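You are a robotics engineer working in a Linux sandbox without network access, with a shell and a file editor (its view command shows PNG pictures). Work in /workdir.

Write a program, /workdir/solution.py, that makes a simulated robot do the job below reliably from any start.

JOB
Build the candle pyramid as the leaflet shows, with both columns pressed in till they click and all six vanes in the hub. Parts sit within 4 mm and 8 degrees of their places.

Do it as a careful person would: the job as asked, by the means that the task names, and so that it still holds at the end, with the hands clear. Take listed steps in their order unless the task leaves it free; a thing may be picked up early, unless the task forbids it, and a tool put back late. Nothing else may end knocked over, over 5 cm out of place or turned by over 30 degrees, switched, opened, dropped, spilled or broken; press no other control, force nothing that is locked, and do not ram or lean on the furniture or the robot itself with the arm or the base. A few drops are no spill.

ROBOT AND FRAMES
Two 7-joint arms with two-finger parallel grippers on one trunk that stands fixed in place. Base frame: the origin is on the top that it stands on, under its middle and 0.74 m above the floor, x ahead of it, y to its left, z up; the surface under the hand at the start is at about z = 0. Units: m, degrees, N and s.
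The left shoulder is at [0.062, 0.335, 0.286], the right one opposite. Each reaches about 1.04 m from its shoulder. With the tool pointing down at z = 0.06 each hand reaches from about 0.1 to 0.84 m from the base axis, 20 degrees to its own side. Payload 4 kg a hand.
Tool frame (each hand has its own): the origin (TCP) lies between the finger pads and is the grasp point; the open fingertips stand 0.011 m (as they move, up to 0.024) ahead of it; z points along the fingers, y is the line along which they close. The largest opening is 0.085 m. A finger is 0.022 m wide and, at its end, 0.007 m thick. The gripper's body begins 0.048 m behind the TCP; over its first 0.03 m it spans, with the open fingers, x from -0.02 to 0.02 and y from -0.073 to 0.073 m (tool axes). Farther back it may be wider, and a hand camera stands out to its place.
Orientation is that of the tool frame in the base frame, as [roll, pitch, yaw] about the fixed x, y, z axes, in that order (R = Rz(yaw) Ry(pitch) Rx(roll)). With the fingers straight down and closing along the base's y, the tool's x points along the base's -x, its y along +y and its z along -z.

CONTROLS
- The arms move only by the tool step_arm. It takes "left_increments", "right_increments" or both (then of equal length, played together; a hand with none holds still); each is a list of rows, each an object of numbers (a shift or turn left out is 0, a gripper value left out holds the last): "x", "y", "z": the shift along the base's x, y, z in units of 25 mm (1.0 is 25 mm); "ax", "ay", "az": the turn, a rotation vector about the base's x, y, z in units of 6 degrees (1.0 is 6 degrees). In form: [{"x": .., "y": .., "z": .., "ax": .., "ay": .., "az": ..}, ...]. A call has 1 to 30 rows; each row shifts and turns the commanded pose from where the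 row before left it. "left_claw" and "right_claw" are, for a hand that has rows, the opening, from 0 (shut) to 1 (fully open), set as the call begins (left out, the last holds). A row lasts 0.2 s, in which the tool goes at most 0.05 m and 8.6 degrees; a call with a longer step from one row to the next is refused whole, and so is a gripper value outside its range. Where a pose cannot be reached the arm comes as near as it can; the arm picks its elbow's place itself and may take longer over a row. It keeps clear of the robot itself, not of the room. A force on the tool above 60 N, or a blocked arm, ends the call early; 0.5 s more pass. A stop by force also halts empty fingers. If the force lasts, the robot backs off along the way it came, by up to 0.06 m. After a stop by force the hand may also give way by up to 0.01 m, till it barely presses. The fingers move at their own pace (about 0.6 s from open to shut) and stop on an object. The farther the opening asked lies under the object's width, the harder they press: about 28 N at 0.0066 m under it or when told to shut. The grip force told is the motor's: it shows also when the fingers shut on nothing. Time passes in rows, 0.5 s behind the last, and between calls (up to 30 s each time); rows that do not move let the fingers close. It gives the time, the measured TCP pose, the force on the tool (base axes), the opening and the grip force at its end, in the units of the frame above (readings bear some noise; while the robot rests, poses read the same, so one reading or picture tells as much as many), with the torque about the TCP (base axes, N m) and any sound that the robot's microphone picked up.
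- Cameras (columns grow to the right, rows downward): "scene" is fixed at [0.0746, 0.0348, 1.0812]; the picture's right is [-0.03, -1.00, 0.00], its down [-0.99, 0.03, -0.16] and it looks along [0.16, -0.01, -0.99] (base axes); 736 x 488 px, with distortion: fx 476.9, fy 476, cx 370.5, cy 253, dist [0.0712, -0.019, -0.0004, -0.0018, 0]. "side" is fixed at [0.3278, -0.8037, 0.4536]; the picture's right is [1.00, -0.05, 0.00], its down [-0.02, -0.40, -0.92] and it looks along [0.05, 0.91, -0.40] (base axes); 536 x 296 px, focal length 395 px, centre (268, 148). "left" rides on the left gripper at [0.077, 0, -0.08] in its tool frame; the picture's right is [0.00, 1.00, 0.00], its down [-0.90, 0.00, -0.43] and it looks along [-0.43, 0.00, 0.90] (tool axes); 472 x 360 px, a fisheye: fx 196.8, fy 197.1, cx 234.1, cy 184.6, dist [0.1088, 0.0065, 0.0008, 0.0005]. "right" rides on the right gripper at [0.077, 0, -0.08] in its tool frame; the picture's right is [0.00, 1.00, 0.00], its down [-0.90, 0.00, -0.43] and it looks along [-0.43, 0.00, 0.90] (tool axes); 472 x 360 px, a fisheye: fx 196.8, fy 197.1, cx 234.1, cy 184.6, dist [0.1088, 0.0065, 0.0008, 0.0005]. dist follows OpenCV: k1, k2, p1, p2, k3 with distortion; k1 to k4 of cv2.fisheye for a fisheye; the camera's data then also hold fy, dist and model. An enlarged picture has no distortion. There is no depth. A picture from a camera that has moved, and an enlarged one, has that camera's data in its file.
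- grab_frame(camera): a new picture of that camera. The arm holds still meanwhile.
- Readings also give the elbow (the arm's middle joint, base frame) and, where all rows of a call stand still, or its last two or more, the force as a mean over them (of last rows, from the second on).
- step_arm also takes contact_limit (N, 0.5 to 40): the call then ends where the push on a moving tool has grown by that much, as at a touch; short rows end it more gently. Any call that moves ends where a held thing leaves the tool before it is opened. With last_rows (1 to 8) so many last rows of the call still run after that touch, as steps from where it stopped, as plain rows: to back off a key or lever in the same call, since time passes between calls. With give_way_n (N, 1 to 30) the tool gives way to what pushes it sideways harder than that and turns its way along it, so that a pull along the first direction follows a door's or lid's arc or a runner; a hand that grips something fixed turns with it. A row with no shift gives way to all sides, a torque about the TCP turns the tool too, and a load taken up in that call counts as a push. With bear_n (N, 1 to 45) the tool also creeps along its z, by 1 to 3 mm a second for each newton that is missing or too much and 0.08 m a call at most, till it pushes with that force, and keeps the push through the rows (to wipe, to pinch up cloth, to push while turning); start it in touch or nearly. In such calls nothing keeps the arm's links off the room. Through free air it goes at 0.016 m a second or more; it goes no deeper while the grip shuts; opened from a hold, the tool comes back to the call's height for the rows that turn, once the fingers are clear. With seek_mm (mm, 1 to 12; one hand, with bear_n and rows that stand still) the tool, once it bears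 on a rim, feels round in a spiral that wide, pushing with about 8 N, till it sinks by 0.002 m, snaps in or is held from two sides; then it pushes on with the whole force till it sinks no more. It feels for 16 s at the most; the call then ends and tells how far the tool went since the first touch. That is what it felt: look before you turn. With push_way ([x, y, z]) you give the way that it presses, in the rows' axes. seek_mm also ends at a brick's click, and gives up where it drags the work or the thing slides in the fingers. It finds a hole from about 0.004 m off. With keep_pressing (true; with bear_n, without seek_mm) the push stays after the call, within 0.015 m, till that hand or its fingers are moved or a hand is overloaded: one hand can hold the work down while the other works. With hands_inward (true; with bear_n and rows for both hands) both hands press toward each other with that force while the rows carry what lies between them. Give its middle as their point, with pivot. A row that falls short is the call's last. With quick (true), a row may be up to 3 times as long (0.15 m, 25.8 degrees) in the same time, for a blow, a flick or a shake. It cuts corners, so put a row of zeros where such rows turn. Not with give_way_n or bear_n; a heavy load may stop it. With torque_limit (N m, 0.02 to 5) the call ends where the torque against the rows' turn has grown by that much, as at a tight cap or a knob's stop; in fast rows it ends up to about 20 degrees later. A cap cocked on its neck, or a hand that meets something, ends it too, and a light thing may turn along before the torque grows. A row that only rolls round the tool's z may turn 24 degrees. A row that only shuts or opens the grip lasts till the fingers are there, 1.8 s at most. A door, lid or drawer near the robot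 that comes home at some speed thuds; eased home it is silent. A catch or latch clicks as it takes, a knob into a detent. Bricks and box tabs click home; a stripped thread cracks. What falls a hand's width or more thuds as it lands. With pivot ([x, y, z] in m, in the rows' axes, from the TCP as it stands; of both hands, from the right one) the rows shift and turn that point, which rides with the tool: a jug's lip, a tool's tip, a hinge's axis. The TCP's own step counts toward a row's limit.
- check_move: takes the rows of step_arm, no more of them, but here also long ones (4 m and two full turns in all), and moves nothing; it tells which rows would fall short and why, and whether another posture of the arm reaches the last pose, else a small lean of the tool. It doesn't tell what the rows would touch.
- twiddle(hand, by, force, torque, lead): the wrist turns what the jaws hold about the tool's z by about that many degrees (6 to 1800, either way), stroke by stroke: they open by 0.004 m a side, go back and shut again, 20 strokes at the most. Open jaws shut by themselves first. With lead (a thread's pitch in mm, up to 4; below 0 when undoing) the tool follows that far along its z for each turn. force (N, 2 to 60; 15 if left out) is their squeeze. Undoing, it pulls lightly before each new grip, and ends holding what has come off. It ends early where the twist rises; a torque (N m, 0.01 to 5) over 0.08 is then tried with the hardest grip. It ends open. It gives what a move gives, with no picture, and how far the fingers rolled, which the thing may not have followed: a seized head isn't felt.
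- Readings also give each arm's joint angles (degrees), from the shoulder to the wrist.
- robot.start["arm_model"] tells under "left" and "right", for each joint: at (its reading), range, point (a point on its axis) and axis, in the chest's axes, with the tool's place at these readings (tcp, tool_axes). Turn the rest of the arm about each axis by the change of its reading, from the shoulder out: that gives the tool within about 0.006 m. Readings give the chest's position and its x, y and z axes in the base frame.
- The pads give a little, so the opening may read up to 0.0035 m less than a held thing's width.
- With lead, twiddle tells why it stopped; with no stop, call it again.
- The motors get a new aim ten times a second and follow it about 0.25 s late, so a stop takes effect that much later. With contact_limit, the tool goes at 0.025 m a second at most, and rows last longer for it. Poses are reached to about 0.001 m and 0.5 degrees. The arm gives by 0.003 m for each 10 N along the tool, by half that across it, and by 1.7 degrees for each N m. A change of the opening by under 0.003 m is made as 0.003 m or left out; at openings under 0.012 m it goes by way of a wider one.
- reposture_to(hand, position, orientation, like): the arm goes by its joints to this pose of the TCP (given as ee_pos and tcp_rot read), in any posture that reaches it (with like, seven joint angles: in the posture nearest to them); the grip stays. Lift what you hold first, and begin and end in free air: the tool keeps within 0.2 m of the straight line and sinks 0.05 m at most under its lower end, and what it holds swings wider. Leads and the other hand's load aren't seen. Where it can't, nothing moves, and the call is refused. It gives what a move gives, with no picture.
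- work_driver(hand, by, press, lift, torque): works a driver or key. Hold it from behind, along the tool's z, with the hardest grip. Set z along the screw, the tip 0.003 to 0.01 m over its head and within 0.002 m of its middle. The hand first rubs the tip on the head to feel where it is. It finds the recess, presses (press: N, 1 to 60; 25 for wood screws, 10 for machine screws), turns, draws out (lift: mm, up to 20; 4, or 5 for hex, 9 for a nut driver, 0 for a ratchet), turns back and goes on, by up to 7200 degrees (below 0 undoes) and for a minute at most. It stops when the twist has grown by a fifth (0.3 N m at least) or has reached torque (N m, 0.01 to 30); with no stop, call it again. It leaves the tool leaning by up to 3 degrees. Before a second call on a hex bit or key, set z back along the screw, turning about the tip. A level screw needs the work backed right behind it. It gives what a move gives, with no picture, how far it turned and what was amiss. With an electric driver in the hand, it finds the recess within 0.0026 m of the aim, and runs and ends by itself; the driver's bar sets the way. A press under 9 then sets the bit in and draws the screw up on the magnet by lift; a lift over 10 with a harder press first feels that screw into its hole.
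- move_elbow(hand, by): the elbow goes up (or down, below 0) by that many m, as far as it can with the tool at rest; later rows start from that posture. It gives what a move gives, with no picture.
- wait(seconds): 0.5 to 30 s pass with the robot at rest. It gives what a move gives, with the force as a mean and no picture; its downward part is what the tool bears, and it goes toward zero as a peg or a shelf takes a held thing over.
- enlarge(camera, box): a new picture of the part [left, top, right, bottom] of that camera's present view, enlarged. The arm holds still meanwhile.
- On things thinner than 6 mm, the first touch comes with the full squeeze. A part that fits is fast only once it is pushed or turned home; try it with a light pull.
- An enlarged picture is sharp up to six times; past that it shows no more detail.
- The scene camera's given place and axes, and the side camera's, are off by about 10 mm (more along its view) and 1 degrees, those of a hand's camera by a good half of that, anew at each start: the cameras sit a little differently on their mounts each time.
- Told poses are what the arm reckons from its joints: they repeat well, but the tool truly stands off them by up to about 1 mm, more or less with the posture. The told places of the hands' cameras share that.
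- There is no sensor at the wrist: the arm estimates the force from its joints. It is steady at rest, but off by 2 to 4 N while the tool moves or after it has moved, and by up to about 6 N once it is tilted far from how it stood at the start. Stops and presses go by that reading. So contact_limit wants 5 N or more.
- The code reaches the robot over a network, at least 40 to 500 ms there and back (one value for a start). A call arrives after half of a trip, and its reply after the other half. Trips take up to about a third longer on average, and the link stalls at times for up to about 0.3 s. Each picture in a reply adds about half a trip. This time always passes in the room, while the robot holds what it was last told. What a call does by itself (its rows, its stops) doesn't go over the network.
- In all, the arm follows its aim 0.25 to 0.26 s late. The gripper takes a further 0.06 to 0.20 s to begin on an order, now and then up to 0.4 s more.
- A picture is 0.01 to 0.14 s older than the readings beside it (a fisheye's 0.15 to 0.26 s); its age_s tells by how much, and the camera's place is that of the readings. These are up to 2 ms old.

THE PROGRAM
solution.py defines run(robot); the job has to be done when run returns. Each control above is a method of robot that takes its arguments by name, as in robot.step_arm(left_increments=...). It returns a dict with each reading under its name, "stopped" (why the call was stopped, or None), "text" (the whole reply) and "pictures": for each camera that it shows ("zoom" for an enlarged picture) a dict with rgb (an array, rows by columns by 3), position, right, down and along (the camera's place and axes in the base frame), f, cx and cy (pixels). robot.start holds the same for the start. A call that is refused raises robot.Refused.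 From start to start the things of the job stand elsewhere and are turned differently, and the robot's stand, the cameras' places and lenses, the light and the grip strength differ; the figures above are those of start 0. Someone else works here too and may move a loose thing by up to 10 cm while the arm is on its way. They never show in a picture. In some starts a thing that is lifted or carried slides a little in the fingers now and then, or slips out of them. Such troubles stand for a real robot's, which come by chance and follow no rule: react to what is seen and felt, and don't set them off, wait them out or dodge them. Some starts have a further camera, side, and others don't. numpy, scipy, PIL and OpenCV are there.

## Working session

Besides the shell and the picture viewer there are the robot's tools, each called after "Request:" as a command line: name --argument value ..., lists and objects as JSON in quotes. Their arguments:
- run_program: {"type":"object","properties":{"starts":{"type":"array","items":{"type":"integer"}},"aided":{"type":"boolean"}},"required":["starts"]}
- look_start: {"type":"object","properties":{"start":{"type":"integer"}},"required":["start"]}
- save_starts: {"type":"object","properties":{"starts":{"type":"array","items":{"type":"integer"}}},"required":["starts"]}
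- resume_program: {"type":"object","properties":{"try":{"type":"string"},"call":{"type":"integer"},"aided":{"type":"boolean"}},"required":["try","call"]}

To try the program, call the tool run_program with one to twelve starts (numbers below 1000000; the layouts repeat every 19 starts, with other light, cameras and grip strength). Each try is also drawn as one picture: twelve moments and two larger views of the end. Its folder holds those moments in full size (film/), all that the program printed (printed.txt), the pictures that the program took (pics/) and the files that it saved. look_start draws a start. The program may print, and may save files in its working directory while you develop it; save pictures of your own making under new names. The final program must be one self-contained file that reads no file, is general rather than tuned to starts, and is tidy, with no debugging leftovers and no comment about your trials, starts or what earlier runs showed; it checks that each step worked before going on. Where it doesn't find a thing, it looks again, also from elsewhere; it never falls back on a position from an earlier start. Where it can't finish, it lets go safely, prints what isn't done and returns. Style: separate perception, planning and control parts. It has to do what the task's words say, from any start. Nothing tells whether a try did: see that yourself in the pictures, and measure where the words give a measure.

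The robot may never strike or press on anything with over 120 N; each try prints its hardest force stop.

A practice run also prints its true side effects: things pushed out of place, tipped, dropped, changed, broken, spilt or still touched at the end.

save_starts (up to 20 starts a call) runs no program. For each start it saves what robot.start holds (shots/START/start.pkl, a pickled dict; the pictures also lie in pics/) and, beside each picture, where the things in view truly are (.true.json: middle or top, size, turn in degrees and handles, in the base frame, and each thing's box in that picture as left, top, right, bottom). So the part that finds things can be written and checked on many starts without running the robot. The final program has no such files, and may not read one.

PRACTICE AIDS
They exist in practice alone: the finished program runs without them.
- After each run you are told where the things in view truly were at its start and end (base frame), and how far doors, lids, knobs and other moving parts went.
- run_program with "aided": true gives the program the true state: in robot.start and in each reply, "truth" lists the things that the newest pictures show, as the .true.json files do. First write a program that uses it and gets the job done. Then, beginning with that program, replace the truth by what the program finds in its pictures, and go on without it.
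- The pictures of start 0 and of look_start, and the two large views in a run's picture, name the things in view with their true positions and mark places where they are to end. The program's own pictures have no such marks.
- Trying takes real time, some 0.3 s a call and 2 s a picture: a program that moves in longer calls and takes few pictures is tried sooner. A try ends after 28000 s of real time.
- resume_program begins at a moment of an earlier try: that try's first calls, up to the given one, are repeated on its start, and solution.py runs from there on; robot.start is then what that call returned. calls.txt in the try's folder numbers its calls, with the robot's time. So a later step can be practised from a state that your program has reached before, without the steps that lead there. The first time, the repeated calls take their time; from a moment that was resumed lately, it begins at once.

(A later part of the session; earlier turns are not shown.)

```bash
cd /workdir; cat src/j_mover.py src/l_fitter.py
```

```text
class Mover:
    """Brings the hands to poses by planned routes, and points their cameras.

    A load is what a hand holds, as points in its tool's frame. A claim is the tool poses that it is about to go to.
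    """

    def __init__(self, rig, room):
        self.rig, self.room = rig, room
        self.loads, self.claims = {hand: None for hand in HANDS}, {hand: [] for hand in HANDS}
        self.failures = collections.Counter()

    def _cloud(self, hand, tool, joints):
        """An arm with its hand and load, as clouds."""
        load = self.loads[hand]
        return [(self.rig.arms[hand].balls(joints), Arm.GIRTHS + np.minimum(0.007 * np.arange(len(Arm.GIRTHS)), 0.02)),
                (carry(tool, gripper_shape(self.rig.opening(hand)).skin), 0.012),
                *([] if load is None else [(carry(tool, load), 0.005)])]

    def body(self, hand):
        """An arm where it is and where it is about to be, as clouds."""
        rig, clouds = self.rig, []
        for tool in [rig.tool(hand), *self.claims[hand]]:
            path = rig.arms[hand].follow(rig.joints(hand), line(rig.tool(hand), tool))
            clouds += self._cloud(hand, tool, rig.joints(hand) if path is None else path[-1])
        return clouds

    def space(self, hand, but=(), alone=False):
        """What a hand has to keep clear of, leaving out some things; alone leaves out the other arm."""
        clouds = self.room.clouds(*but) + [arm.foot for arm in self.rig.arms.values()]
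        clouds += [] if alone else self.body(other_hand(hand))
        return Space(self.rig.arms[hand], self.rig.joints(hand), clouds, self.room.limits())

    def planner(self, *but):
        return Planner({hand: self.space(hand, but, alone=True) for hand in HANDS}, self.failures)

    def _try_route(self, hand, stops, opening=0.0):
        """Goes to the first stop if a route is found; where the robot refuses one, the next lies higher."""
        space, alone, load = self.space(hand), self.space(hand, alone=True), self.loads[hand]
        span = max(self.rig.opening(hand), opening)
        if any(space.hand_gap(stop, span) < min(0.01, alone.hand_gap(stop, span)) for stop in stops):
            return False
        floor = min(0.025 + max((t.corners[:, 2].max() for t in self.room.things if t.state == LOOSE), default=0), 0.22)
        for _ in range(3):
            route = space.route(stops, span, load, floor)
            if not route:
                break
            with contextlib.suppress(Refusal):
                self.rig.take_route(hand, route, 0.04 if load is None else 0.028)
                return True
            space, floor = self.space(hand), max(floor + 0.05, self.rig.tool(hand)[2, 3] + 0.03)
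        return False

    def go(self, hand, stops, opening=0.0):
        """Goes to the first stop, so that the others can be reached from there; whether there was a way.

        If there is none at first, the other arm makes way, and then this one starts anew from its own side.
        """
        if self._try_route(hand, stops, opening):
            return True
        posture, _ = self.space(hand, alone=True).posture(stops)
        if posture is None:
            return False
        wanted = [cloud for stop in stops for cloud in self._cloud(hand, stop, posture)]
        return any(self.park(*how) and self._try_route(hand, stops, opening) for how in ((other_hand(hand), wanted), (hand,)))

    def park(self, hand, wanted=()):
        """Takes a hand up and out to its own side, well clear of the other arm and of some clouds that it wants."""
        side, space = heading(self.rig.tool(hand)[:3, 0]), self.space(hand)
        later = Space(space.arm, space.joints, [*wanted, *self.body(other_hand(hand))], space.walls)
        across = (0.16, 0.24, 0.12) if hand == "left" else (1.15, 1.05, 1.25)
        tools = [pose(self.room.spot(back, left, height), hand_turn(way)) for left in across
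                 for back in (0.33, 0.42, 0.24) for height in (0.36, 0.48) for way in (side, 0, 180, 90, -90)]

        def rest_of_cost(tool):
            posture, cost = space.posture([tool])
            if posture is None or space.hand_gap(tool, WIDEST) < 0.025:
                return math.inf
            return cost + 3000 * (0.08 - later.hand_gap(tool, WIDEST) - later.arm_gap(posture))

        ways = cheapest_first(((0.1 * abs(wrap(heading(t[:3, 0]) - side)) + 100 * t[2, 3], t) for t in tools), rest_of_cost)
        return any(self._try_route(hand, [tool]) for _, tool in itertools.islice(ways, 0, 12, 2))

    def within_reach(self, hand):
        """A quick test of whether a hand can stand at a tool pose."""
        space, opening = self.space(hand), self.rig.opening(hand)
        return lambda tool: space.arm.postures(tool) is not None and space.hand_gap(tool, opening) > 0.025

    def aim(self, hand, target, views):
        """Points a camera at a target from the best that can be reached of some (heading, elevation, distance, cost).

        The other arm makes way if it must, unless it holds something.
        """
        for _ in range(2):
            space, fits, failed = self.space(hand), self.within_reach(hand), []
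            for _, tool in cheapest_first(((cost, view_pose(target, *view)) for *view, cost in views),
                                          lambda t: 0.7 * space.posture([t])[1] if fits(t) else math.inf):
                if len(failed) < 7 and all(norm(tool[:3, 3] - place) > 0.07 for place in failed):
                    if self._try_route(hand, [tool]):
                        return True
                    failed.append(tool[:3, 3])
            if self.loads[other_hand(hand)] is not None or not self.park(other_hand(hand)):
                break
        return False


# ======================================================================================================================
# Control 3: taking a part and fitting it
# ======================================================================================================================

class Fitter:
    """One hand's work with one part, as a plan has it. The grip is the part's pose in the tool's frame.

    A push is how far the arm aims past where the part stops it; it gives about 2.5 N for each millimetre.
    """

    GENTLE_PUSH, FIRM_PUSHES, HARD_PUSHES = 0.003, (0.004, 0.008), (0.008, 0.013, 0.018)
    TWISTING_PUSHES = (0.005, 0.005, 0.005, 0.006, 0.006, 0.007, 0.008, 0.01, 0.012, 0.014)
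    SLIPS = [step for size in (1, -1, 2, -2)
             for step in (pose(0.004 * size * Z), pose(0.004 * size * X), pose(rot=turn(Y, 10 * size)))]

    def __init__(self, scout, plan):
        self.rig, self.room, self.mover, self.scout = scout.rig, scout.room, scout.mover, scout
        self.plan, self.hand, self.part = plan, plan.hand, plan.part
        self.grip = self.routed_grip = plan.grip
        self.origin, self.watchers, self.places, self.clicks = None, [plan.hand], Places([]), self.rig.clicks

    @property
    def tool(self):
        return self.rig.tool(self.hand)

    @property
    def holds(self):
        return abs(self.rig.opening(self.hand) - self.plan.grasp.width) < 0.0042

    @property
    def clicked(self):
        return self.rig.clicks > self.clicks

    def _follow(self):
        """Keeps the part's pose with the hand, as long as it is in the fingers."""
        self.room.move(self.part, self.tool @ self.grip)
        if not self.holds:
            raise Setback(f"the {self.part.kind} isn't in the fingers")
        self.mover.loads[self.hand] = carry(self.grip, thinned(self.part.shape.skin, 0.003))

    def _approach(self, opening, twist=0.0):
        """Hovers over the part in a posture that can twist it, looks at it again and brings the fingers just short of it."""
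        rig, hand, part, plan = self.rig, self.hand, self.part, self.plan
        path = pick_path(part, part.pose @ plan.tool)
        if not self.mover.go(hand, [path[0], *twist_path(part, plan.tool, twist)], opening):
            raise Setback(f"the {hand} hand found no way to the {part.kind}")
        rig.set_fingers(hand, opening)
        for _ in range(3):
            if not self.scout.confirm(hand, part):
                if part.state == FITTED:
                    break
                self.room.lose(part)
                raise Setback(f"the {part.kind} isn't where it was")
            planned, path = path, pick_path(part, part.pose @ plan.tool)
            rig.settle(hand, path[0], within=2 * MM)
            if norm(planned[-1][:3, 3] - path[-1][:3, 3]) < 0.003:
                break
        if all(rig.glide(hand, [path[2]], 0.005, contact_limit=limit) for limit in (9, 12)):
            rig.glide(hand, [path[0]], 0.01)
            if part.state == LOOSE:
                self.room.lose(part)
            raise Setback(f"the fingers met something on their way to the {part.kind}")
        return path

    def _grasp(self, twist=0.0):
        path = self._approach(self.plan.opening, twist)
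        self.rig.settle(self.hand, path[-1], 0.003, 0.8 * MM)
        self.rig.set_fingers(self.hand, 0)

    def twist(self, angle):
        """Turns a part that can spin in its seat."""
        rig, hand, part = self.rig, self.hand, self.part
        self._grasp(angle)
        if self.holds:
            rig.glide(hand, [swung(rig.aims[hand], part.pose, angle)], 0.012)
            self.room.move(part, part.pose @ spin(angle))
        self._draw_off()

    def shove(self):
        """Pushes the part toward its spot with shut fingers. It may turn or roll, so it has to be sought again."""
        rig, hand, part = self.rig, self.hand, self.part
        way = self.plan.seat.pose[:3, 3] - part.pose[:3, 3]
        path = self._approach(0.0)
        rig.settle(hand, path[-1], 0.003)
        rig.glide(hand, [shifted(path[-1], way)], 0.004, contact_limit=10)
        self.room.move(part, self.tool @ self.grip)
        self.room.lose(part)
        back = shifted(self.tool, -0.005 * unit(way))
        rig.glide(hand, [back, shifted(back, path[0][:3, 3] - path[-1][:3, 3])], 0.008)

    def pick(self):
        self._grasp()
        if not self.holds:
            self.leave()
            raise Setback(f"the fingers missed the {self.part.kind}")
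        self.part.state, self.part.unreached, self.origin = HELD, 0, self.tool @ self.grip
        self._follow()
        self.rig.glide(self.hand, [shifted(self.tool, 0.03 * Z)], 0.006)
        self._follow()

    def _measure(self, stage, reach):
        """Measures how the part lies in the fingers and where its seat is; gives the supports as Scout.measure does."""
        self._follow()
        pads = pose((fingertip(self.plan.grasp.width) - 0.006) * Z)
        slip = Unknown(pads, (2, 0.3, 2), (3 if self.part.kind in SPINS else 1, 5, 1.5))
        chain = [self.tool, slip, inverse(pads) @ self.grip]
        guesses = [self.plan.grip @ inverse(self.grip) @ pads, *(pads @ step for step in self.SLIPS)]
        supports = self.scout.measure(self.part, chain, stage, self.places, self.watchers, reach, guesses)
        if supports[0] > SEEN:
            self.grip = slip.value @ inverse(pads) @ self.grip
        self._follow()
        if angle_between(self.grip[:3, 2], self.routed_grip[:3, 2]) > 18:
            raise Setback(f"the {self.part.kind} has turned in the fingers")
        return supports

    def _tool_at(self, stage, height):
        """The tool's pose when the part stands that high over its seat."""
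        return stage.nearest(self.part.pose) @ pose(height * Z) @ inverse(self.grip)

    def _lookout(self, stage):
        return lookout(self.part.kind, self._tool_at(stage, stage.depth + 0.07))

    def _height(self, stage):
        """How high the held part stands over its seat."""
        self._follow()
        return carry(inverse(stage.pose), self.part.pose[:3, 3])[2]

    def bring(self, seats):
        """Takes the held part over the best of some seats, and gives that seat; None if it can't be taken there."""
        hand, planner, self.routed_grip = self.hand, self.mover.planner(), self.grip
        landings = planner.ranked(hand, planner.landings(seats, self.grip, self.plan.grasp.release))
        for _, (seat, goal) in itertools.islice(landings, 0, 9, 2):
            path = seat_path(seat, goal, self.grip)
            if self.mover.go(hand, [lookout(self.part.kind, path[0]), path[0], path[-1]]):
                return seat
        return None

    def _watch(self, stage, used=()):
        hand = self.hand
        self.watchers = [hand, other_hand(hand)][:1 + self.scout.watch(hand, self.part, stage, used)]
        self.mover.claims[hand] = []

    def _line_up(self, stage, used):
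        """Brings the part just over the mouth of its seat, by what both cameras see; whether they saw it well."""
        rig, hand = self.rig, self.hand
        rig.settle(hand, self._tool_at(stage, stage.depth + 0.012), within=2 * MM)
        self._follow()
        self.mover.claims[hand] = [self._tool_at(stage, 0), self._lookout(stage)]
        self._watch(stage, used)
        for look, reach in enumerate((0.006, 0.002, 0.002, 0.002)):
            if min(self._measure(stage, reach)) < SEEN:
                return False
            goal = self._tool_at(stage, stage.depth + 0.003)
            miss = goal[:3, 3] - rig.aims[hand][:3, 3]
            rig.settle(hand, goal, 0.004, 1.5 * MM)
            if look and norm(miss[:2]) < 0.9 * MM:
                break
        return True

    def _enter(self, stage):
        """Dips the part into the mouth of its seat; where that fails, looks from elsewhere, and later tries beside it."""
        rig, hand, used, unseen = self.rig, self.hand, [], 0
        for aside in (*np.zeros((3, 3)), *ring(1.2 * MM, 5)[[0, 2, 4, 1, 3]]):
            if self._line_up(stage, used[:2]):
                over, under = (shifted(self._tool_at(stage, stage.depth + height), aside) for height in (0.002, -0.0035))
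                rig.glide(hand, [over], 0.002)
                rig.press(hand, under)
                if self._height(stage) < stage.depth - 1.5 * MM:
                    return
                rig.glide(hand, [shifted(over, 0.01 * Z)], 0.004)
            elif (unseen := unseen + 1) == 3:
                raise Setback(f"the {self.part.kind} and its seat weren't seen well")
            used.append(rig.camera(other_hand(hand))[:3, 3])
            if not stage.firm:
                self._look_down(stage)
        raise Setback(f"the {self.part.kind} didn't go in")

    def _look_down(self, stage):
        """Measures part and seat afresh from well above."""
        self.rig.settle(self.hand, self._lookout(stage), within=2 * MM)
        self.places = Places(stage.guides)
        if not any(self._measure(stage, reach)[2] > SEEN for reach in (0.012, 0.003)):
            raise Setback("the pyramid isn't where it was")

    def _sink(self, stage, push, twists=()):
        """Aims some way down from where the part stands, and twists it there; how high it is then over its seat."""
        goal = shifted(self.rig.aims[self.hand], -push * stage.pose[:3, 2])
        self.rig.press(self.hand, goal, *(swung(goal, stage.pose, angle) for angle in twists))
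        return self._height(stage)

    def _wring(self, seat):
        """Works a knob down its tight pin by twisting it to and fro under a light push; a hard one would jam it askew."""
        space, opening = self.mover.space(self.hand), self.rig.opening(self.hand)
        home = shifted(self.tool, -self._height(seat) * Z)
        twists = [angle for angle in (15, -15) if space.hand_gap(swung(home, seat.pose, angle), opening) > MM] + [0]
        for push in self.TWISTING_PUSHES:
            if self._sink(seat, min(push, self._height(seat) + 0.6 * push), twists) < 0.7 * MM:
                self._measure(seat, 0.002)
                if self._height(seat) < MM:
                    return

    def insert(self, seat):
        """Puts the part in, a little at a time so that it can't be forced, and presses it home."""
        self._follow()
        self._look_down(seat.stages[0])
        for stage in seat.stages:
            self._enter(stage)
            if self.part.kind == "knob":
                return self._wring(seat)
            while (height := self._height(stage)) > 0.002:
                if self._sink(stage, min(height, 0.004)) > height - 0.8 * MM:
                    break
        self._sink(seat, self.GENTLE_PUSH + min(self._height(seat), 0.002))
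        for push in self.HARD_PUSHES if self.plan.grasp is PIN_GRASP and self._height(seat) < 0.005 else ():
            if not self.clicked:
                self._sink(seat, push)

    def push_home(self):
        """Presses with shut fingers on a part that is in its seat but not home, harder each time."""
        rig, hand, part, seat = self.rig, self.hand, self.part, self.part.seat
        path = self._approach(0.0)
        rig.settle(hand, backed(path[-1], 0.002), 0.003)
        home = (seat.nearest(part.pose) @ self.plan.tool)[2, 3]
        for push in self.HARD_PUSHES if part.kind in ("column", "knob", "hub") else self.FIRM_PUSHES:
            rig.press(hand, shifted(rig.aims[hand], -(min(self.tool[2, 3] - home, 0.003) + push) * Z))
            if self.clicked or (part.kind != "column" and self.tool[2, 3] < home + 0.3 * MM):
                break
        rig.glide(hand, [path[0]], 0.008)
        if self.clicked:
            self.room.move(part, seat.nearest(part.pose))
        self._watch(seat)

    def set_down(self, spot):
        """Lowers the part onto the mat."""
        self._follow()
        self._measure(spot, 0.008)
        self.rig.settle(self.hand, self._tool_at(spot, 0) @ pose(self.tool[2, :3] * 0.012), within=2 * MM)
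        self.rig.glide(self.hand, [shifted(self._tool_at(spot, 0), -MM * Z)], 0.002, contact_limit=8)

    def _draw_off(self, backward=0.0):
        """Opens the fingers and draws them back by some distance, and then up till they are clear of the part."""
        rig, hand = self.rig, self.hand
        rig.set_fingers(hand, max(self.plan.grasp.release, rig.opening(hand) + 0.004))
        back = backed(self.tool, backward)
        tips = carry(back, gripper_shape(rig.opening(hand)).corners)[:, 2].min()
        rig.glide(hand, [back, shifted(back, max(0.01, self.part.corners[:, 2].max() + 0.02 - tips) * Z)], 0.008)

    def let_go(self):
        self.mover.loads[self.hand], self.part.state = None, LOOSE if self.holds else LOST
        self._draw_off()

    def leave(self):
        """Lets go of the part outside a seat, where it may roll or topple, so that it has to be sought again."""
        part = self.part
        self.room.move(part, self.tool @ self.grip)
        self.room.lose(part)
        self.mover.loads[self.hand] = None
        self._draw_off(0.02 * (part.corners[:, 2].min() < 3 * MM))

    def check(self, seat):
        """Looks whether the part sits in its seat, books it there if it does, and gives its height over the seat.

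        A vane droops once it is let go.
        """
        part, place = self.part, Unknown(self.part.pose, 1.5, (3, 3, 4))
        droop = pose(rot=turn(Y, 5)) if part.kind == "vane" else np.eye(4)
        guesses = [seat.nearest(part.pose) @ off for off in (droop, pose(0.004 * Z))]
        support, *_ = self.scout.measure(part, [place], seat, Places(seat.guides), self.watchers, 0.004, guesses)
        height = seat.height_of(place.value)
        if support < SEEN or height is None:
            self.room.lose(part)
            raise Setback(f"the {part.kind} wasn't seen in its seat")
        self.room.move(part, place.value)
        seat.book(part)
        return height

    def _put_away(self):
        """Sets the part down on a clearing, in the best rest that it can be given, or else where it was, or else here."""
        kind, planner = self.part.kind, self.mover.planner()
        ranks = [[spot for rest in rank for spot in planner.spots(kind, rest, planner.sites)] for rank in RANKED_RESTS[kind]]
        for spots in [*ranks, [Spot(kind, self.origin)]] * 2:
            self._follow()
            with contextlib.suppress(Setback):
                if spot := self.bring(spots):
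                    self.set_down(spot)
                    return
        self._follow()
        self.rig.glide(self.hand, [shifted(self.tool, -self.part.corners[:, 2].min() * Z)], 0.004, contact_limit=6)

    def back_out(self):
        """Frees the hand after a setback."""
        self.mover.claims[self.hand] = []
        if self.part.state == HELD:
            self.plan.grasp = replace(self.plan.grasp, width=max(self.rig.opening(self.hand), 0.006))
            with contextlib.suppress(Setback):
                self._put_away()
            self.leave()
```

```bash
cd /workdir/dev; sed -n 36,70p ../runs/028_start57/dev.txt; cat show.py | head -30
```

```text
  press t256 c115 asked -13.1 got [-0.4  0.1 -1.8] Fmax [-1.1 -2.2 16.4] F [ 0.5  0.7 -1.3] 
 inserted t256 c115 clicked True off [-0.9  0.  -0.2] F [ 0.5  0.7 -1.3]
 meas rl sup 0.72 0.76 0.76 part [ 0.4 -0.9 -0.3 -0.  -0.1  1.3] guide [-0.9  0.8  0.1 -0.   0.   0.2] off [ 0.  -0.1 -0.6] 0.2 pic 45

PLAN t260 c119 turntable [ 569.9 -209.2   94.8] lean 0 right Seat cost 0/21 tilt 0 side 19 cpu 35
 confirm 0.95 [ 0.4 -0.2 -0.1] 0.2 pic 47
 picked t276 c127 opening 6.1
 meas r sup 0.23 0.77 0.77 part [-0.2 -3.9 -0.8 -1.   0.1 -0.6] guide [-0.5  0.9 -0.6 -0.  -0.  -0.1] off [ 3.6  3.5 87.7] 1.0 pic 48
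 watch True t291 c132 side 61 (own 47) elev 16 dist 0.23 cpu 0.5
 meas rl sup 0.26 0.42 0.42 part [ 0.7 -2.3 -1.5 -0.3 -0.1 -0.4] guide [ 0.2 -0.2  0.1  0.   0.   0. ] off [ 1.1  1.6 28.5] 0.4 pic 49
 watch True t298 c136 side 81 (own 47) elev 28 dist 0.23 cpu 1.3
 meas rl sup 0.14 0.49 0.49 part [ 0.6 -3.4  1.  -1.2 -0.2 -0.2] guide [ 0.  -0.1  0.   0.  -0.  -0. ] off [ 2.1  2.2 30.9] 1.3 pic 51
 watch True t306 c140 side 41 (own 47) elev 28 dist 0.23 cpu 1.3
 meas rl sup 0.19 0.36 0.36 part [ 0.5 -2.4  0.9 -0.7 -0.1 -0.7] guide [0. 0. 0. 0. 0. 0.] off [ 2.2  2.2 30.5] 0.8 pic 53
 meas rl sup 0.22 0.00 0.00 part [-1.1 -8.2  1.7 -3.5  0.2 -0.8] guide [0. 0. 0. 0. 0. 0.] off [ 7.9  0.2 70.9] 3.2 pic 55
 LOSE turntable held [160.6 -21.5  94.6]
Setback: the turntable and its seat weren't seen well.
 park right True t331 c151
 park left True t345 c158
INSPECT t348 c160 pics 57 .. 60 cpu 48
    column [-0.1  0.2 -0.5 -0.2 -0.   0. ] 0.84 
    column [ 0.  -0.1 -0.6 -0.   0.  -0. ] 0.83 
SURVEY t368 c167 lost [] ba78 ho96 ra96 tu88 hu94 ba93 co83 co84 va93 va93 va91 va91 va88 va85 ca95 ca95 ca92 ca91 tr74 tr72 to83 kn97 kn91 cpu 51

PLAN t368 c167 turntable [166.5 -19.   95. ] lean 0 left Seat cost 0/22 tilt 0 side 63 cpu 51
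 confirm 0.92 [-0.1  0.5 -0.1] 0.5 pic 64
 picked t385 c175 opening 6.1
 meas l sup 0.74 0.68 0.68 part [-1.7  1.6 -0.7  0.3  0.4 -0.5] guide [-0.   0.3 -0.   0.  -0.   0. ] off [ 0.8 -2.5 87.5] 0.6 pic 65
 watch True t398 c182 side -40 (own 77) elev 25 dist 0.24 cpu 0.6
 meas lr sup 0.75 0.76 0.76 part [ 0.2 -0.1  0.3  0.  -0.   0. ] guide [ 0.   0.1  0.4 -0.  -0.  -0. ] off [-1.5  0.9 30.2] 0.5 pic 66
 meas lr sup 0.78 0.72 0.72 part [-0.   0.1 -0.  -0.  -0.   0.2] guide [ 0.1 -0.   0.1 -0.  -0.  -0. ] off [-0.9  0.2 21.4] 0.4 pic 68
  press t407 c190 asked -5.5 got [ 0.4 -0.2 -5.1] Fmax [-2.1  1.9 -0.4] F [-2.1  1.9 -0.4] 
 entered t407 c190 off [ 0.3  0.3 14.9]
  press t409 c191 asked -4.4 got [-0.2  0.1 -4.4] Fmax [-1.7  2.8 -0.7] F [-1.7  2.8 -0.7] 
  press t411 c192 asked -4.0 got [ 0.2 -0.1 -3.7] Fmax [-1.5  1.3 -0.2] F [-1.5  1.3 -0.2] 
"""show.py RUN i j k ...: logged pictures with the fitted shapes drawn in"""
from lg import *
def getpic(run,i):
    p=pickle.load(open(glob.glob(f'/workdir/runs/{run}*/lg/{i}.pkl')[0],'rb')); p['rgb']=cv2.imdecode(p['rgb'],1); return topic(p)
def drawn(P,scale=1.3,shown=None):
    p=P.rec; shown=shown or p.get('shown',[]); al=[(SHAPES[k],T) for k,T in shown+p.get('others',[])]
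    ss=[Sighting(P,SHAPES[k],[T],[b for b in al if b[1] is not T]) for k,T in shown]
    if ss: fit(ss,[P.wobble],0,(3,2.5))
    im=overlay(P,ss,scale); cv2.putText(im,' '.join('%s %.2f(%d)'%(s.shape.name[:3],s.support,len(s.points)) for s in ss),(4,16),0,.5,(0,255,255),1); return im
if __name__=='__main__':
    ims=[drawn(getpic(sys.argv[1],i)) for i in sys.argv[2:]]; mont(ims,min(3,len(ims)),'/workdir/view/a.png')
```

```bash
cd /workdir; cat src/k_scout.py src/m_job.py
```

```text
# ======================================================================================================================
# Control 2: taking pictures to keep track of the things
# ======================================================================================================================

BOARDS = ("base", "holder", "rack")
OVERVIEWS = (("left", 0.25, 90), ("right", 0.85, -90), ("left", 0.35, 0), ("right", 0.78, 0), ("left", 0.5, 170),
             ("right", 0.65, -170))
ROUND_VIEWS = (("left", 115, 22), ("right", -115, 22), ("left", 55, 45), ("right", -55, 45))


class Scout:
    """Finds the things, and measures them from close by."""

    def __init__(self, rig, room, mover):
        self.rig, self.room, self.mover, self.mats = rig, room, mover, {}

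    def _overview(self, turned_by):
        """Pictures of the whole work top from both hands."""
        pictures = []
        for hand, from_left, side in OVERVIEWS:
            if self.mover.aim(hand, self.room.spot(0.42, from_left), views_about(side + turned_by, 74, 0.46)):
                pictures += [self.rig.picture(hand, [x, y, x + 150, y + 125]) for x in (90, 228) for y in (0, 110)]
        if {picture.hand for picture in pictures} != set(HANDS):
            raise Setback("the cameras found no view of the work top")
        return pictures

    def _nearest_hand(self, place):
        return min(HANDS, key=lambda hand: abs(norm(self.rig.arms[hand].shoulder[:2] - place[:2]) - 0.35))

    def _views_of(self, place, radius, views, **doubt):
        """Pictures of what lies round a place, from some (hand, heading, elevation, distance)."""
        pictures = []
        for hand, *view in views:
            if norm((self.rig.tool(other_hand(hand))[:3, 3] - place) * [1, 1, 0.5]) < 0.2:
                self.mover.park(other_hand(hand))
            if self.mover.aim(hand, place, views_about(*view)):
                pictures.append(self.rig.picture_of(hand, place[None], radius, **doubt))
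        return pictures

    def _bounds(self):
        return self.room.spot(0.79, 1.25), self.room.spot(-0.03, -0.04)

    def first_survey(self, turned_by):
        """Finds the boards, calibrates the cameras on them, and then finds the parts, the walls and the clutter."""
        rig, room, pictures = self.rig, self.room, self._overview(turned_by)
        self.mats = {hand: mat_colour(p.smooth / p.GRAIN for p in pictures if p.hand == hand) for hand in HANDS}
        volume = Volume(pictures, self.mats, *self._bounds(), top=0.025)
        guesses = {kind: proposals[0][1] for kind in BOARDS if (proposals := volume.propose(kind, 3))}
        close = "base" in guesses and self._views_of(guesses["base"][:3, 3], 0.15, [
            (hand, side + turned_by, 55, 0.44) for hand, side in (("right", -110), ("right", -10), ("left", 110), ("left", 10))])
        if not close:
            raise Setback("the base wasn't seen")
        pictures += close
        for views_of_base in (close[-1:], close):
            boards = [examine(kind, guess, views_of_base if kind == "base" else pictures, self.mats, (), (14, 14, 0.2),
                              (0.1, 0.1, 5)) for kind, guess in guesses.items()]
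            lenses, offsets, support = calibrate(pictures, boards)
            guesses = {board.kind: board.pose for board in boards}
        if support < 0.6:
            raise Setback("the cameras couldn't be calibrated")
        rig.lenses, rig.offsets = {hand: lens.value for hand, lens in lenses.items()}, offsets
        for board in boards:
            if board.score > 0.5:
                room.enter(board)
        volume = Volume(pictures, self.mats, *self._bounds())
        self._find_lost(volume, pictures)
        room.walls = walls_round(volume.mat())
        feet = [(MAST, np.eye(4)), *((PILLAR, pose(arm.shoulder * [1, 1, 0])) for arm in rig.arms.values())]
        room.clutter = volume.clutter(room.blockers() + feet, room.walls)
        self.size_up([thing for thing in room.things if thing.kind not in BOARDS])

    def _find_lost(self, volume, pictures):
        """Gives the lost things that some pictures show, entered in the room."""
        room = self.room
        wanted = collections.Counter(thing.kind for thing in room.lost)
        return [room.enter(found) for found in find_parts(volume, pictures, self.mats, wanted, room.things, room.lost)]

    def _study_knob(self, knob, pictures):
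        """Finds which way the hole of a knob that may have rolled points, from some pictures and more from all round."""
        views = [(self._nearest_hand(knob.middle), side, 40, 0.29) for side in (45, 135, -135, -45)]
        pictures = [picture for picture in pictures if picture.shows(picture.project(knob.middle), 30)][:4]
        pictures += self._views_of(knob.middle, 0.015, views, shift=0.8)
        self.room.move(knob, knob_pose(knob, pictures, self.room.blockers(knob)))

    def _update(self, pictures, low, high):
        """Checks the loose things in a box against some pictures, and looks there for the lost ones; gives the box."""
        room = self.room
        for thing in (t for t in room.things if t.state == LOOSE):
            if (low[:2] < thing.middle[:2]).all() and (thing.middle[:2] < high[:2]).all():
                seen = examine(thing.kind, thing.pose, pictures, self.mats, room.blockers(thing), (3, 3, 1), 2, spun=True)
                if seen.score > 0.5:
                    room.move(thing, polish(seen, pictures, self.mats, room.blockers(thing)).pose)
                elif seen.score > 0:
                    room.lose(thing)
        volume = Volume(pictures, self.mats, low, high)
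        for thing in self._find_lost(volume, pictures):
            if thing.kind == "knob":
                self._study_knob(thing, pictures)
        return volume

    def survey(self, turned_by=0.0):
        self._update(self._overview(turned_by), *self._bounds())

    def search(self, place, turned_by=0.0):
        """Looks for lost things round a place on the top, and at how high the clutter stands there."""
        room, place = self.room, place * [1, 1, 0]
        views = [(self._nearest_hand(place), side + turned_by, 66, 0.42) for side in (-120, 0, 120)]
        pictures = self._views_of(place, 0.17, views)
        if len(pictures) > 1:
            volume = self._update(pictures, place - 0.16, place + 0.16)
            if len(pictures) > 2:
                room.clutter = volume.trimmed(room.clutter, room.walls)

    def size_up(self, parts, turned_by=0.0):
        """Looks closely at the clutter that seems to tower over some parts; from afar it looks higher than it is."""
        (back, to_back), places = self.room.walls[0], []
        for part in parts:
            tall = self.room.clutter[(self.room.clutter[:, 2] > 0.05) & (to_back - self.room.clutter @ back > LEAFLET_REACH)]
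            near = tall[norm(tall[:, :2] - part.middle[:2]) < 0.075]
            if len(near) and all(norm(near.mean(0) - place) > 0.08 for place in places):
                places.append(near.mean(0))
                self.search(near.mean(0), turned_by)

    def confirm(self, hand, part):
        """Measures a part anew from a hand that hovers over it; whether it was there.

        A part that has been missed before, and then found there again, needn't show as well.
        """
        shape, picture = part.shape, self.rig.picture_of(hand, part.corners, 0.012, shift=(0.2, 0.2, 5))
        place = Unknown(part.pose @ pose(shape.middle), (2, 2, 0.7), (1.5, 1.5, 6))
        sighting = Sighting(picture, shape, [place, pose(-shape.middle)], self.room.blockers(part))
        part.score = fit([sighting], [place, picture.wobble], 0.01) * min(1.0, 0.5 + colour_support([sighting], self.mats))
        if part.score < max(0.4, (0.48 if part.kind in ("hub", "tree", "toadstool") else 0.65) - 0.13 * part.misses):
            part.misses += 1
            return False
        self.room.move(part, place.value @ pose(-shape.middle))
        return True

    def watch(self, hand, part, stage, used=()):
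        """Puts the free hand's camera where it sees how a part meets its seat; whether that could be done.

        It keeps away from the places of the eyes that have been used.
        """
        rig, watcher, mouths = self.rig, other_hand(hand), stage.mouths()
        shown = [(thing.shape, thing.pose) for thing in (part, *stage.guides)]
        scene = mouths, rig.camera(hand)[:3, 3], used, shown, self.room.blockers(part, *stage.guides) + rig.cover(watcher)[1:]
        views, present = watch_views(self.mover.within_reach(watcher), *scene), carry(inverse(rig.camera(watcher)), mouths.mean(0))
        if views and norm(present) < 0.36 and angle_between(present, turn(X, 16) @ Z) < 14:
            if watch_cost(rig.camera(watcher)[:3, 3], *scene) < 25 + min(view[3] for view in views):
                return True
        return self.mover.aim(watcher, mouths.mean(0), views)

    def measure(self, part, chain, stage, places, hands, reach, guesses):
        """Fits a part, placed by a chain, together with its seat to new pictures; the first hand is the one that works.

        The guesses are further values to try for the chain's unknown.
        Gives the support of the part, of the seat's guides, and of these with all that carries them.
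        """
        points = np.vstack([stage.mouths(), carry(part.pose, MOUTHS.get(part.kind, np.zeros((1, 3))) * MM)])
        pictures = [self.rig.picture_of(hand, points, 0.03, shift=shift, twist=twist)
                    for hand, shift, twist in zip(hands, (0.3, 0.8), (0.05, 0.15))]
        own = [Sighting(picture, part.shape, chain, self.room.blockers(part)) for picture in pictures]
        place, = (link for link in chain if isinstance(link, Unknown))
        fit_from([place.value, *guesses], own, place)
        supports = places.fit(self.room, stage.guides, pictures, reach, own, [place], part)
        return support_of(own), *supports

    def inspect(self, seats, turned_by=0.0):
        """Looks at the pyramid from all round, and books in some seats just the parts that are seen in them."""
        room, (base,) = self.room, self.room.all("base")
        pictures = self._views_of(carry(base.pose, 0.11 * Z), 0.135, [
            (hand, side + turned_by, elevation, 0.36) for hand, side, elevation in ROUND_VIEWS])
        if len(pictures) < 2:
            raise Setback("the cameras found no views of the pyramid")
        if Places([base]).fit(room, [base], pictures, 0.008)[0] < SEEN:
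            room.lose(base)
            raise Setback("the pyramid isn't where it was")
        for carrier in (thing for thing in room.all("turntable", "hub") if thing.state == FITTED):
            self._inspect_spin(carrier, pictures)
        for taken, seat in itertools.product((True, False), seats):
            if bool(seat.part) == taken and all(guide is base or guide.state == FITTED for guide in seat.stages[0].guides):
                self._inspect_seat(seat, pictures)

    def _inspect_spin(self, carrier, pictures):
        """Finds how a part that can spin is turned, by its own edges and those of the parts in its holes."""
        room = self.room
        riders = [thing for thing in room.things if thing.carrier is carrier and thing.kind != "hub"]
        room.move(carrier, carrier.pose @ spin(best_turn(carrier, riders, pictures, room.blockers(carrier, *riders))))
        places = Places([carrier])
        riding = [Sighting(picture, rider.shape, [*places.chain(carrier), inverse(carrier.pose) @ rider.pose],
                           room.blockers(rider)) for rider in riders for picture in pictures]
        places.fit(room, [carrier], pictures, 0.002, riding)

    def _suspect(self, seat, kind):
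        """The part of a kind that is the likeliest to be in a seat where none is booked; None if all are fitted."""
        def likelihood(part):
            return part.state == LOOSE and norm(part.pose[:3, 3] - seat.pose[:3, 3]) < 0.015, part.state == LOST, -part.score
        return max((part for part in self.room.all(kind) if part.state != FITTED), key=likelihood, default=None)

    def _inspect_seat(self, seat, pictures):
        room, booked = self.room, seat.part
        for part in [booked] if booked else filter(None, (self._suspect(seat, kind) for kind in seat.kinds)):
            place = Unknown(part.pose if booked else seat.nearest(seat.pose), 2, (3, 3, 4))
            sightings = [Sighting(picture, part.shape, [place], room.blockers(part)) for picture in pictures]
            score = fit(sightings, [place], 0.003) * min(1.0, 0.6 + colour_support(sightings, self.mats))
            height = seat.height_of(place.value, 1.8 if booked else 1.0)
            if sum(len(s.points) for s in sightings) < 40:
                return
            if height is not None and score > (0.32 if booked else 0.5):
                room.move(part, place.value)
                seat.book(part)
                seat.pushes_due = int(height > max(seat.leeway, 2.2 * MM) or (part.kind == "column" and not booked))
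                return
        if booked:
            room.lose(booked)


# ======================================================================================================================
# The job
# ======================================================================================================================

class Job:
    """Goes through the leaflet's steps, and sees to it that a setback is made good."""

    PATIENCE, MOST_ROUNDS = 20, 200
    TURNS = (0, 30, -30, 15, -15, 45, -45)

    def __init__(self, rig, walls):
        self.rig, self.room = rig, Room(walls)
        self.mover = Mover(self.rig, self.room)
        self.scout = Scout(self.rig, self.room, self.mover)
        self.steps, self.turns = leaflet_steps(self.room), itertools.cycle(self.TURNS)
        self.seats = [seat for seats in self.steps for seat in seats]
        self.sought, self.doubtful, self.inspected_at, self.vain_choices = set(), False, None, 0

    def open_seats(self):
        """The empty seats of the first step that has any."""
        return next(filter(None, ([seat for seat in seats if seat.part is None] for seats in self.steps)), [])

    @contextlib.contextmanager
    def working(self, plan):
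        """A fitter for a plan; after a setback its hand is freed, and the plan is liked less."""
        fitter, part = Fitter(self.scout, plan), plan.part
        tried = [part, (part, plan.hand), (part, plan.hand, plan.grasp)]
        try:
            yield fitter
        except Setback:
            self.mover.failures.update(tried)
            part.unreached += fitter.origin is None
            self.doubtful |= norm(fitter.tool[:2, 3] - self.seats[0].carrier.pose[:2, 3]) < 0.13
            self.sought.discard(part)
            fitter.back_out()
            raise

    def choose(self, seats, most_moves=5):
        """A plan for one of the parts that belong in some seats: to fit it, or else to put it down better.

        Lying parts need more room and go first, and before all the vanes that the wheel is going to overhang.
        """
        def distance(part):
            return norm(part.pose[:2, 3] - seats[0].carrier.pose[:2, 3])

        parts = [part for part in self.room.all(*seats[0].kinds) if part.state == LOOSE]
        parts.sort(key=lambda part: (self.mover.failures[part] // 2, lean(part.pose) < 20, distance(part)))
        urgent = [part for part in parts if part.kind == "vane" and distance(part) < 0.24 and self.mover.failures[part] < 2]
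        planner = functools.cache(self.mover.planner)
        plans = (planner(part).plan(part, seats, moves) for group in (urgent, parts) for moves in range(1, most_moves + 1)
                 for part in group if moves > 1 or part.unreached < 3)
        return next(filter(None, plans), None)

    def present(self, seats):
        """Turns the turntable till one of some seats on it stands well clear of both columns; gives that seat."""
        turntable, options = seats[0].carrier, []
        home, columns = turntable.pose, heading(turntable.carrier.pose[:3, 0])
        for side in (columns + 90, columns - 90):
            angle, seat = min(((wrap(side - heading(s.pose[:3, 3] - home[:3, 3])), s) for s in seats), key=lambda e: abs(e[0]))
            angle *= abs(angle) > 12
            self.room.move(turntable, home @ spin(angle))
            plan = self.choose([seat], 1)
            self.room.move(turntable, home)
            options.append(((plan.cost if plan else 1000) + 25 * bool(angle) + 0.1 * abs(angle), angle, seat))
        _, angle, seat = min(options, key=lambda option: option[0])
        plan = angle and self.mover.planner(turntable).touch(turntable, SHAFT_GRASP, angle)
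        if plan:
            with self.working(plan) as fitter:
                fitter.twist(angle)
        return seat

    def make_way(self, kinds):
        """With no part of some kinds to be had, looks at everything again, and by turns pushes one to where it has room."""
        parts = sorted((part for part in self.room.all(*kinds) if part.state == LOOSE), key=lambda p: self.mover.failures[p])
        plans = (self.mover.planner(part).shove(part) for part in parts)
        self.sought.clear()
        for part in self.room.kit:
            part.unreached = 0
        if self.vain_choices % 2 == 0 and (plan := next(filter(None, plans), None)):
            with self.working(plan) as fitter:
                fitter.shove()
        else:
            self.doubtful, turned_by = True, next(self.turns)
            self.scout.size_up(parts, turned_by)
            self.scout.survey(turned_by)

    def fit_one(self, seats):
        """Brings a part to one of some seats, or to where it can be taken better."""
        if "tree" in seats[0].kinds:
            seats = [self.present(seats)]
        plan = self.choose(seats)
        self.vain_choices = 0 if plan else self.vain_choices + 1
        if plan is None:
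            self.make_way(seats[0].kinds)
            raise Setback(f"no {' or '.join(seats[0].kinds)} could be taken")
        with self.working(plan) as fitter:
            fitter.pick()
            seat = fitter.bring([plan.seat] if isinstance(plan.seat, Spot) else seats)
            if seat is None:
                raise Setback(f"the {plan.part.kind} can't be brought to its place as it is held")
            if isinstance(seat, Spot):
                fitter.set_down(seat)
                fitter.leave()
            else:
                fitter.insert(seat)
                fitter.let_go()
                proud = fitter.check(seat) > seat.leeway
                seat.pushes_due = 2 * (not fitter.clicked if plan.part.kind == "column" else proud)

    def push_home(self, seat):
        seat.pushes_due -= 1
        part = seat.part
        plan = part.kind in THUMBS and self.mover.planner(part).touch(part, THUMBS[part.kind])
        if plan:
            with self.working(plan) as fitter:
                fitter.push_home()
                if fitter.check(seat) < 2 * MM and (fitter.clicked or part.kind != "column"):
                    seat.pushes_due = 0

    def seek(self):
        """Looks for the things that are newly lost: where they were last, and then all over the top."""
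        new, turned_by = [thing for thing in self.room.lost if thing not in self.sought], next(self.turns)
        self.sought.update(new)
        for thing in new:
            if thing.state == LOST and thing.pose is not None:
                self.scout.search(thing.middle, turned_by)
        if any(thing.state == LOST for thing in new):
            self.scout.survey(turned_by)
        self.sought.intersection_update(self.room.lost)
        self.doubtful |= any(thing.state == LOST and thing.pose is not None for thing in new)

    def advance(self):
        """Does the next thing that is to be done; whether all is done.

        The pyramid is inspected after a setback near it, before the bar shuts it, and at the end.
        """
        seats, (base,) = self.open_seats(), self.room.all("base")
        milestone = "end" if not seats else "bar" if "bar" in seats[0].kinds else None
        proud = [seat for seat in self.seats if seat.part and seat.pushes_due]
        if base.state == LOST:
            self.sought.discard(base)
            self.seek()
            if base.state == LOST:
                raise Setback("the base wasn't found")
        elif self.doubtful or (milestone and not proud and self.inspected_at != milestone):
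            self.scout.inspect(self.seats, next(self.turns) / 2)
            self.doubtful, self.inspected_at = False, milestone
        elif not self.sought.issuperset(self.room.lost):
            self.seek()
        elif proud:
            self.push_home(proud[0])
        elif seats:
            self.inspected_at = None if milestone != "bar" else milestone
            self.fit_one(seats)
        else:
            return True
        return False

    def build(self):
        """Works till all is done, or till too many setbacks come in a row."""
        surveyed, setbacks, most_fitted = False, 0, 0
        for _ in range(self.MOST_ROUNDS):
            try:
                if not surveyed:
                    self.scout.first_survey(next(self.turns))
                    surveyed = True
                elif self.advance():
                    return
            except Setback as setback:
                print(f"Setback: {setback}.")
                setbacks += 1
            fitted = sum(seat.part is not None for seat in self.seats)
            if fitted > most_fitted:
                setbacks, most_fitted = 0, fitted
            if setbacks >= self.PATIENCE:
                return

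    def finish(self):
        """Takes both hands away, and tells what isn't done."""
        for hand in HANDS:
            with contextlib.suppress(Setback):
                self.mover.park(hand)
        missing = collections.Counter(" or ".join(seat.kinds) for seat in self.seats if seat.part is None)
        print("Not fitted: " + ", ".join(f"{count} {kind}" for kind, count in missing.items()) if missing
              else "The pyramid is built.")


def run(robot):
    rig = Rig(robot)
    walls = find_walls([robot.start["pictures"]["scene"]]) or find_walls(rig.wide_pictures())
    if walls is None:
        print("Nothing is done: no camera showed the work top.")
        return
    job = Job(rig, walls)
    job.build()
    job.finish()
```

```bash
cd /workdir/dev; python3 show.py 028_start57 47 48 49 50 51 55
```

```text
(no output)
```

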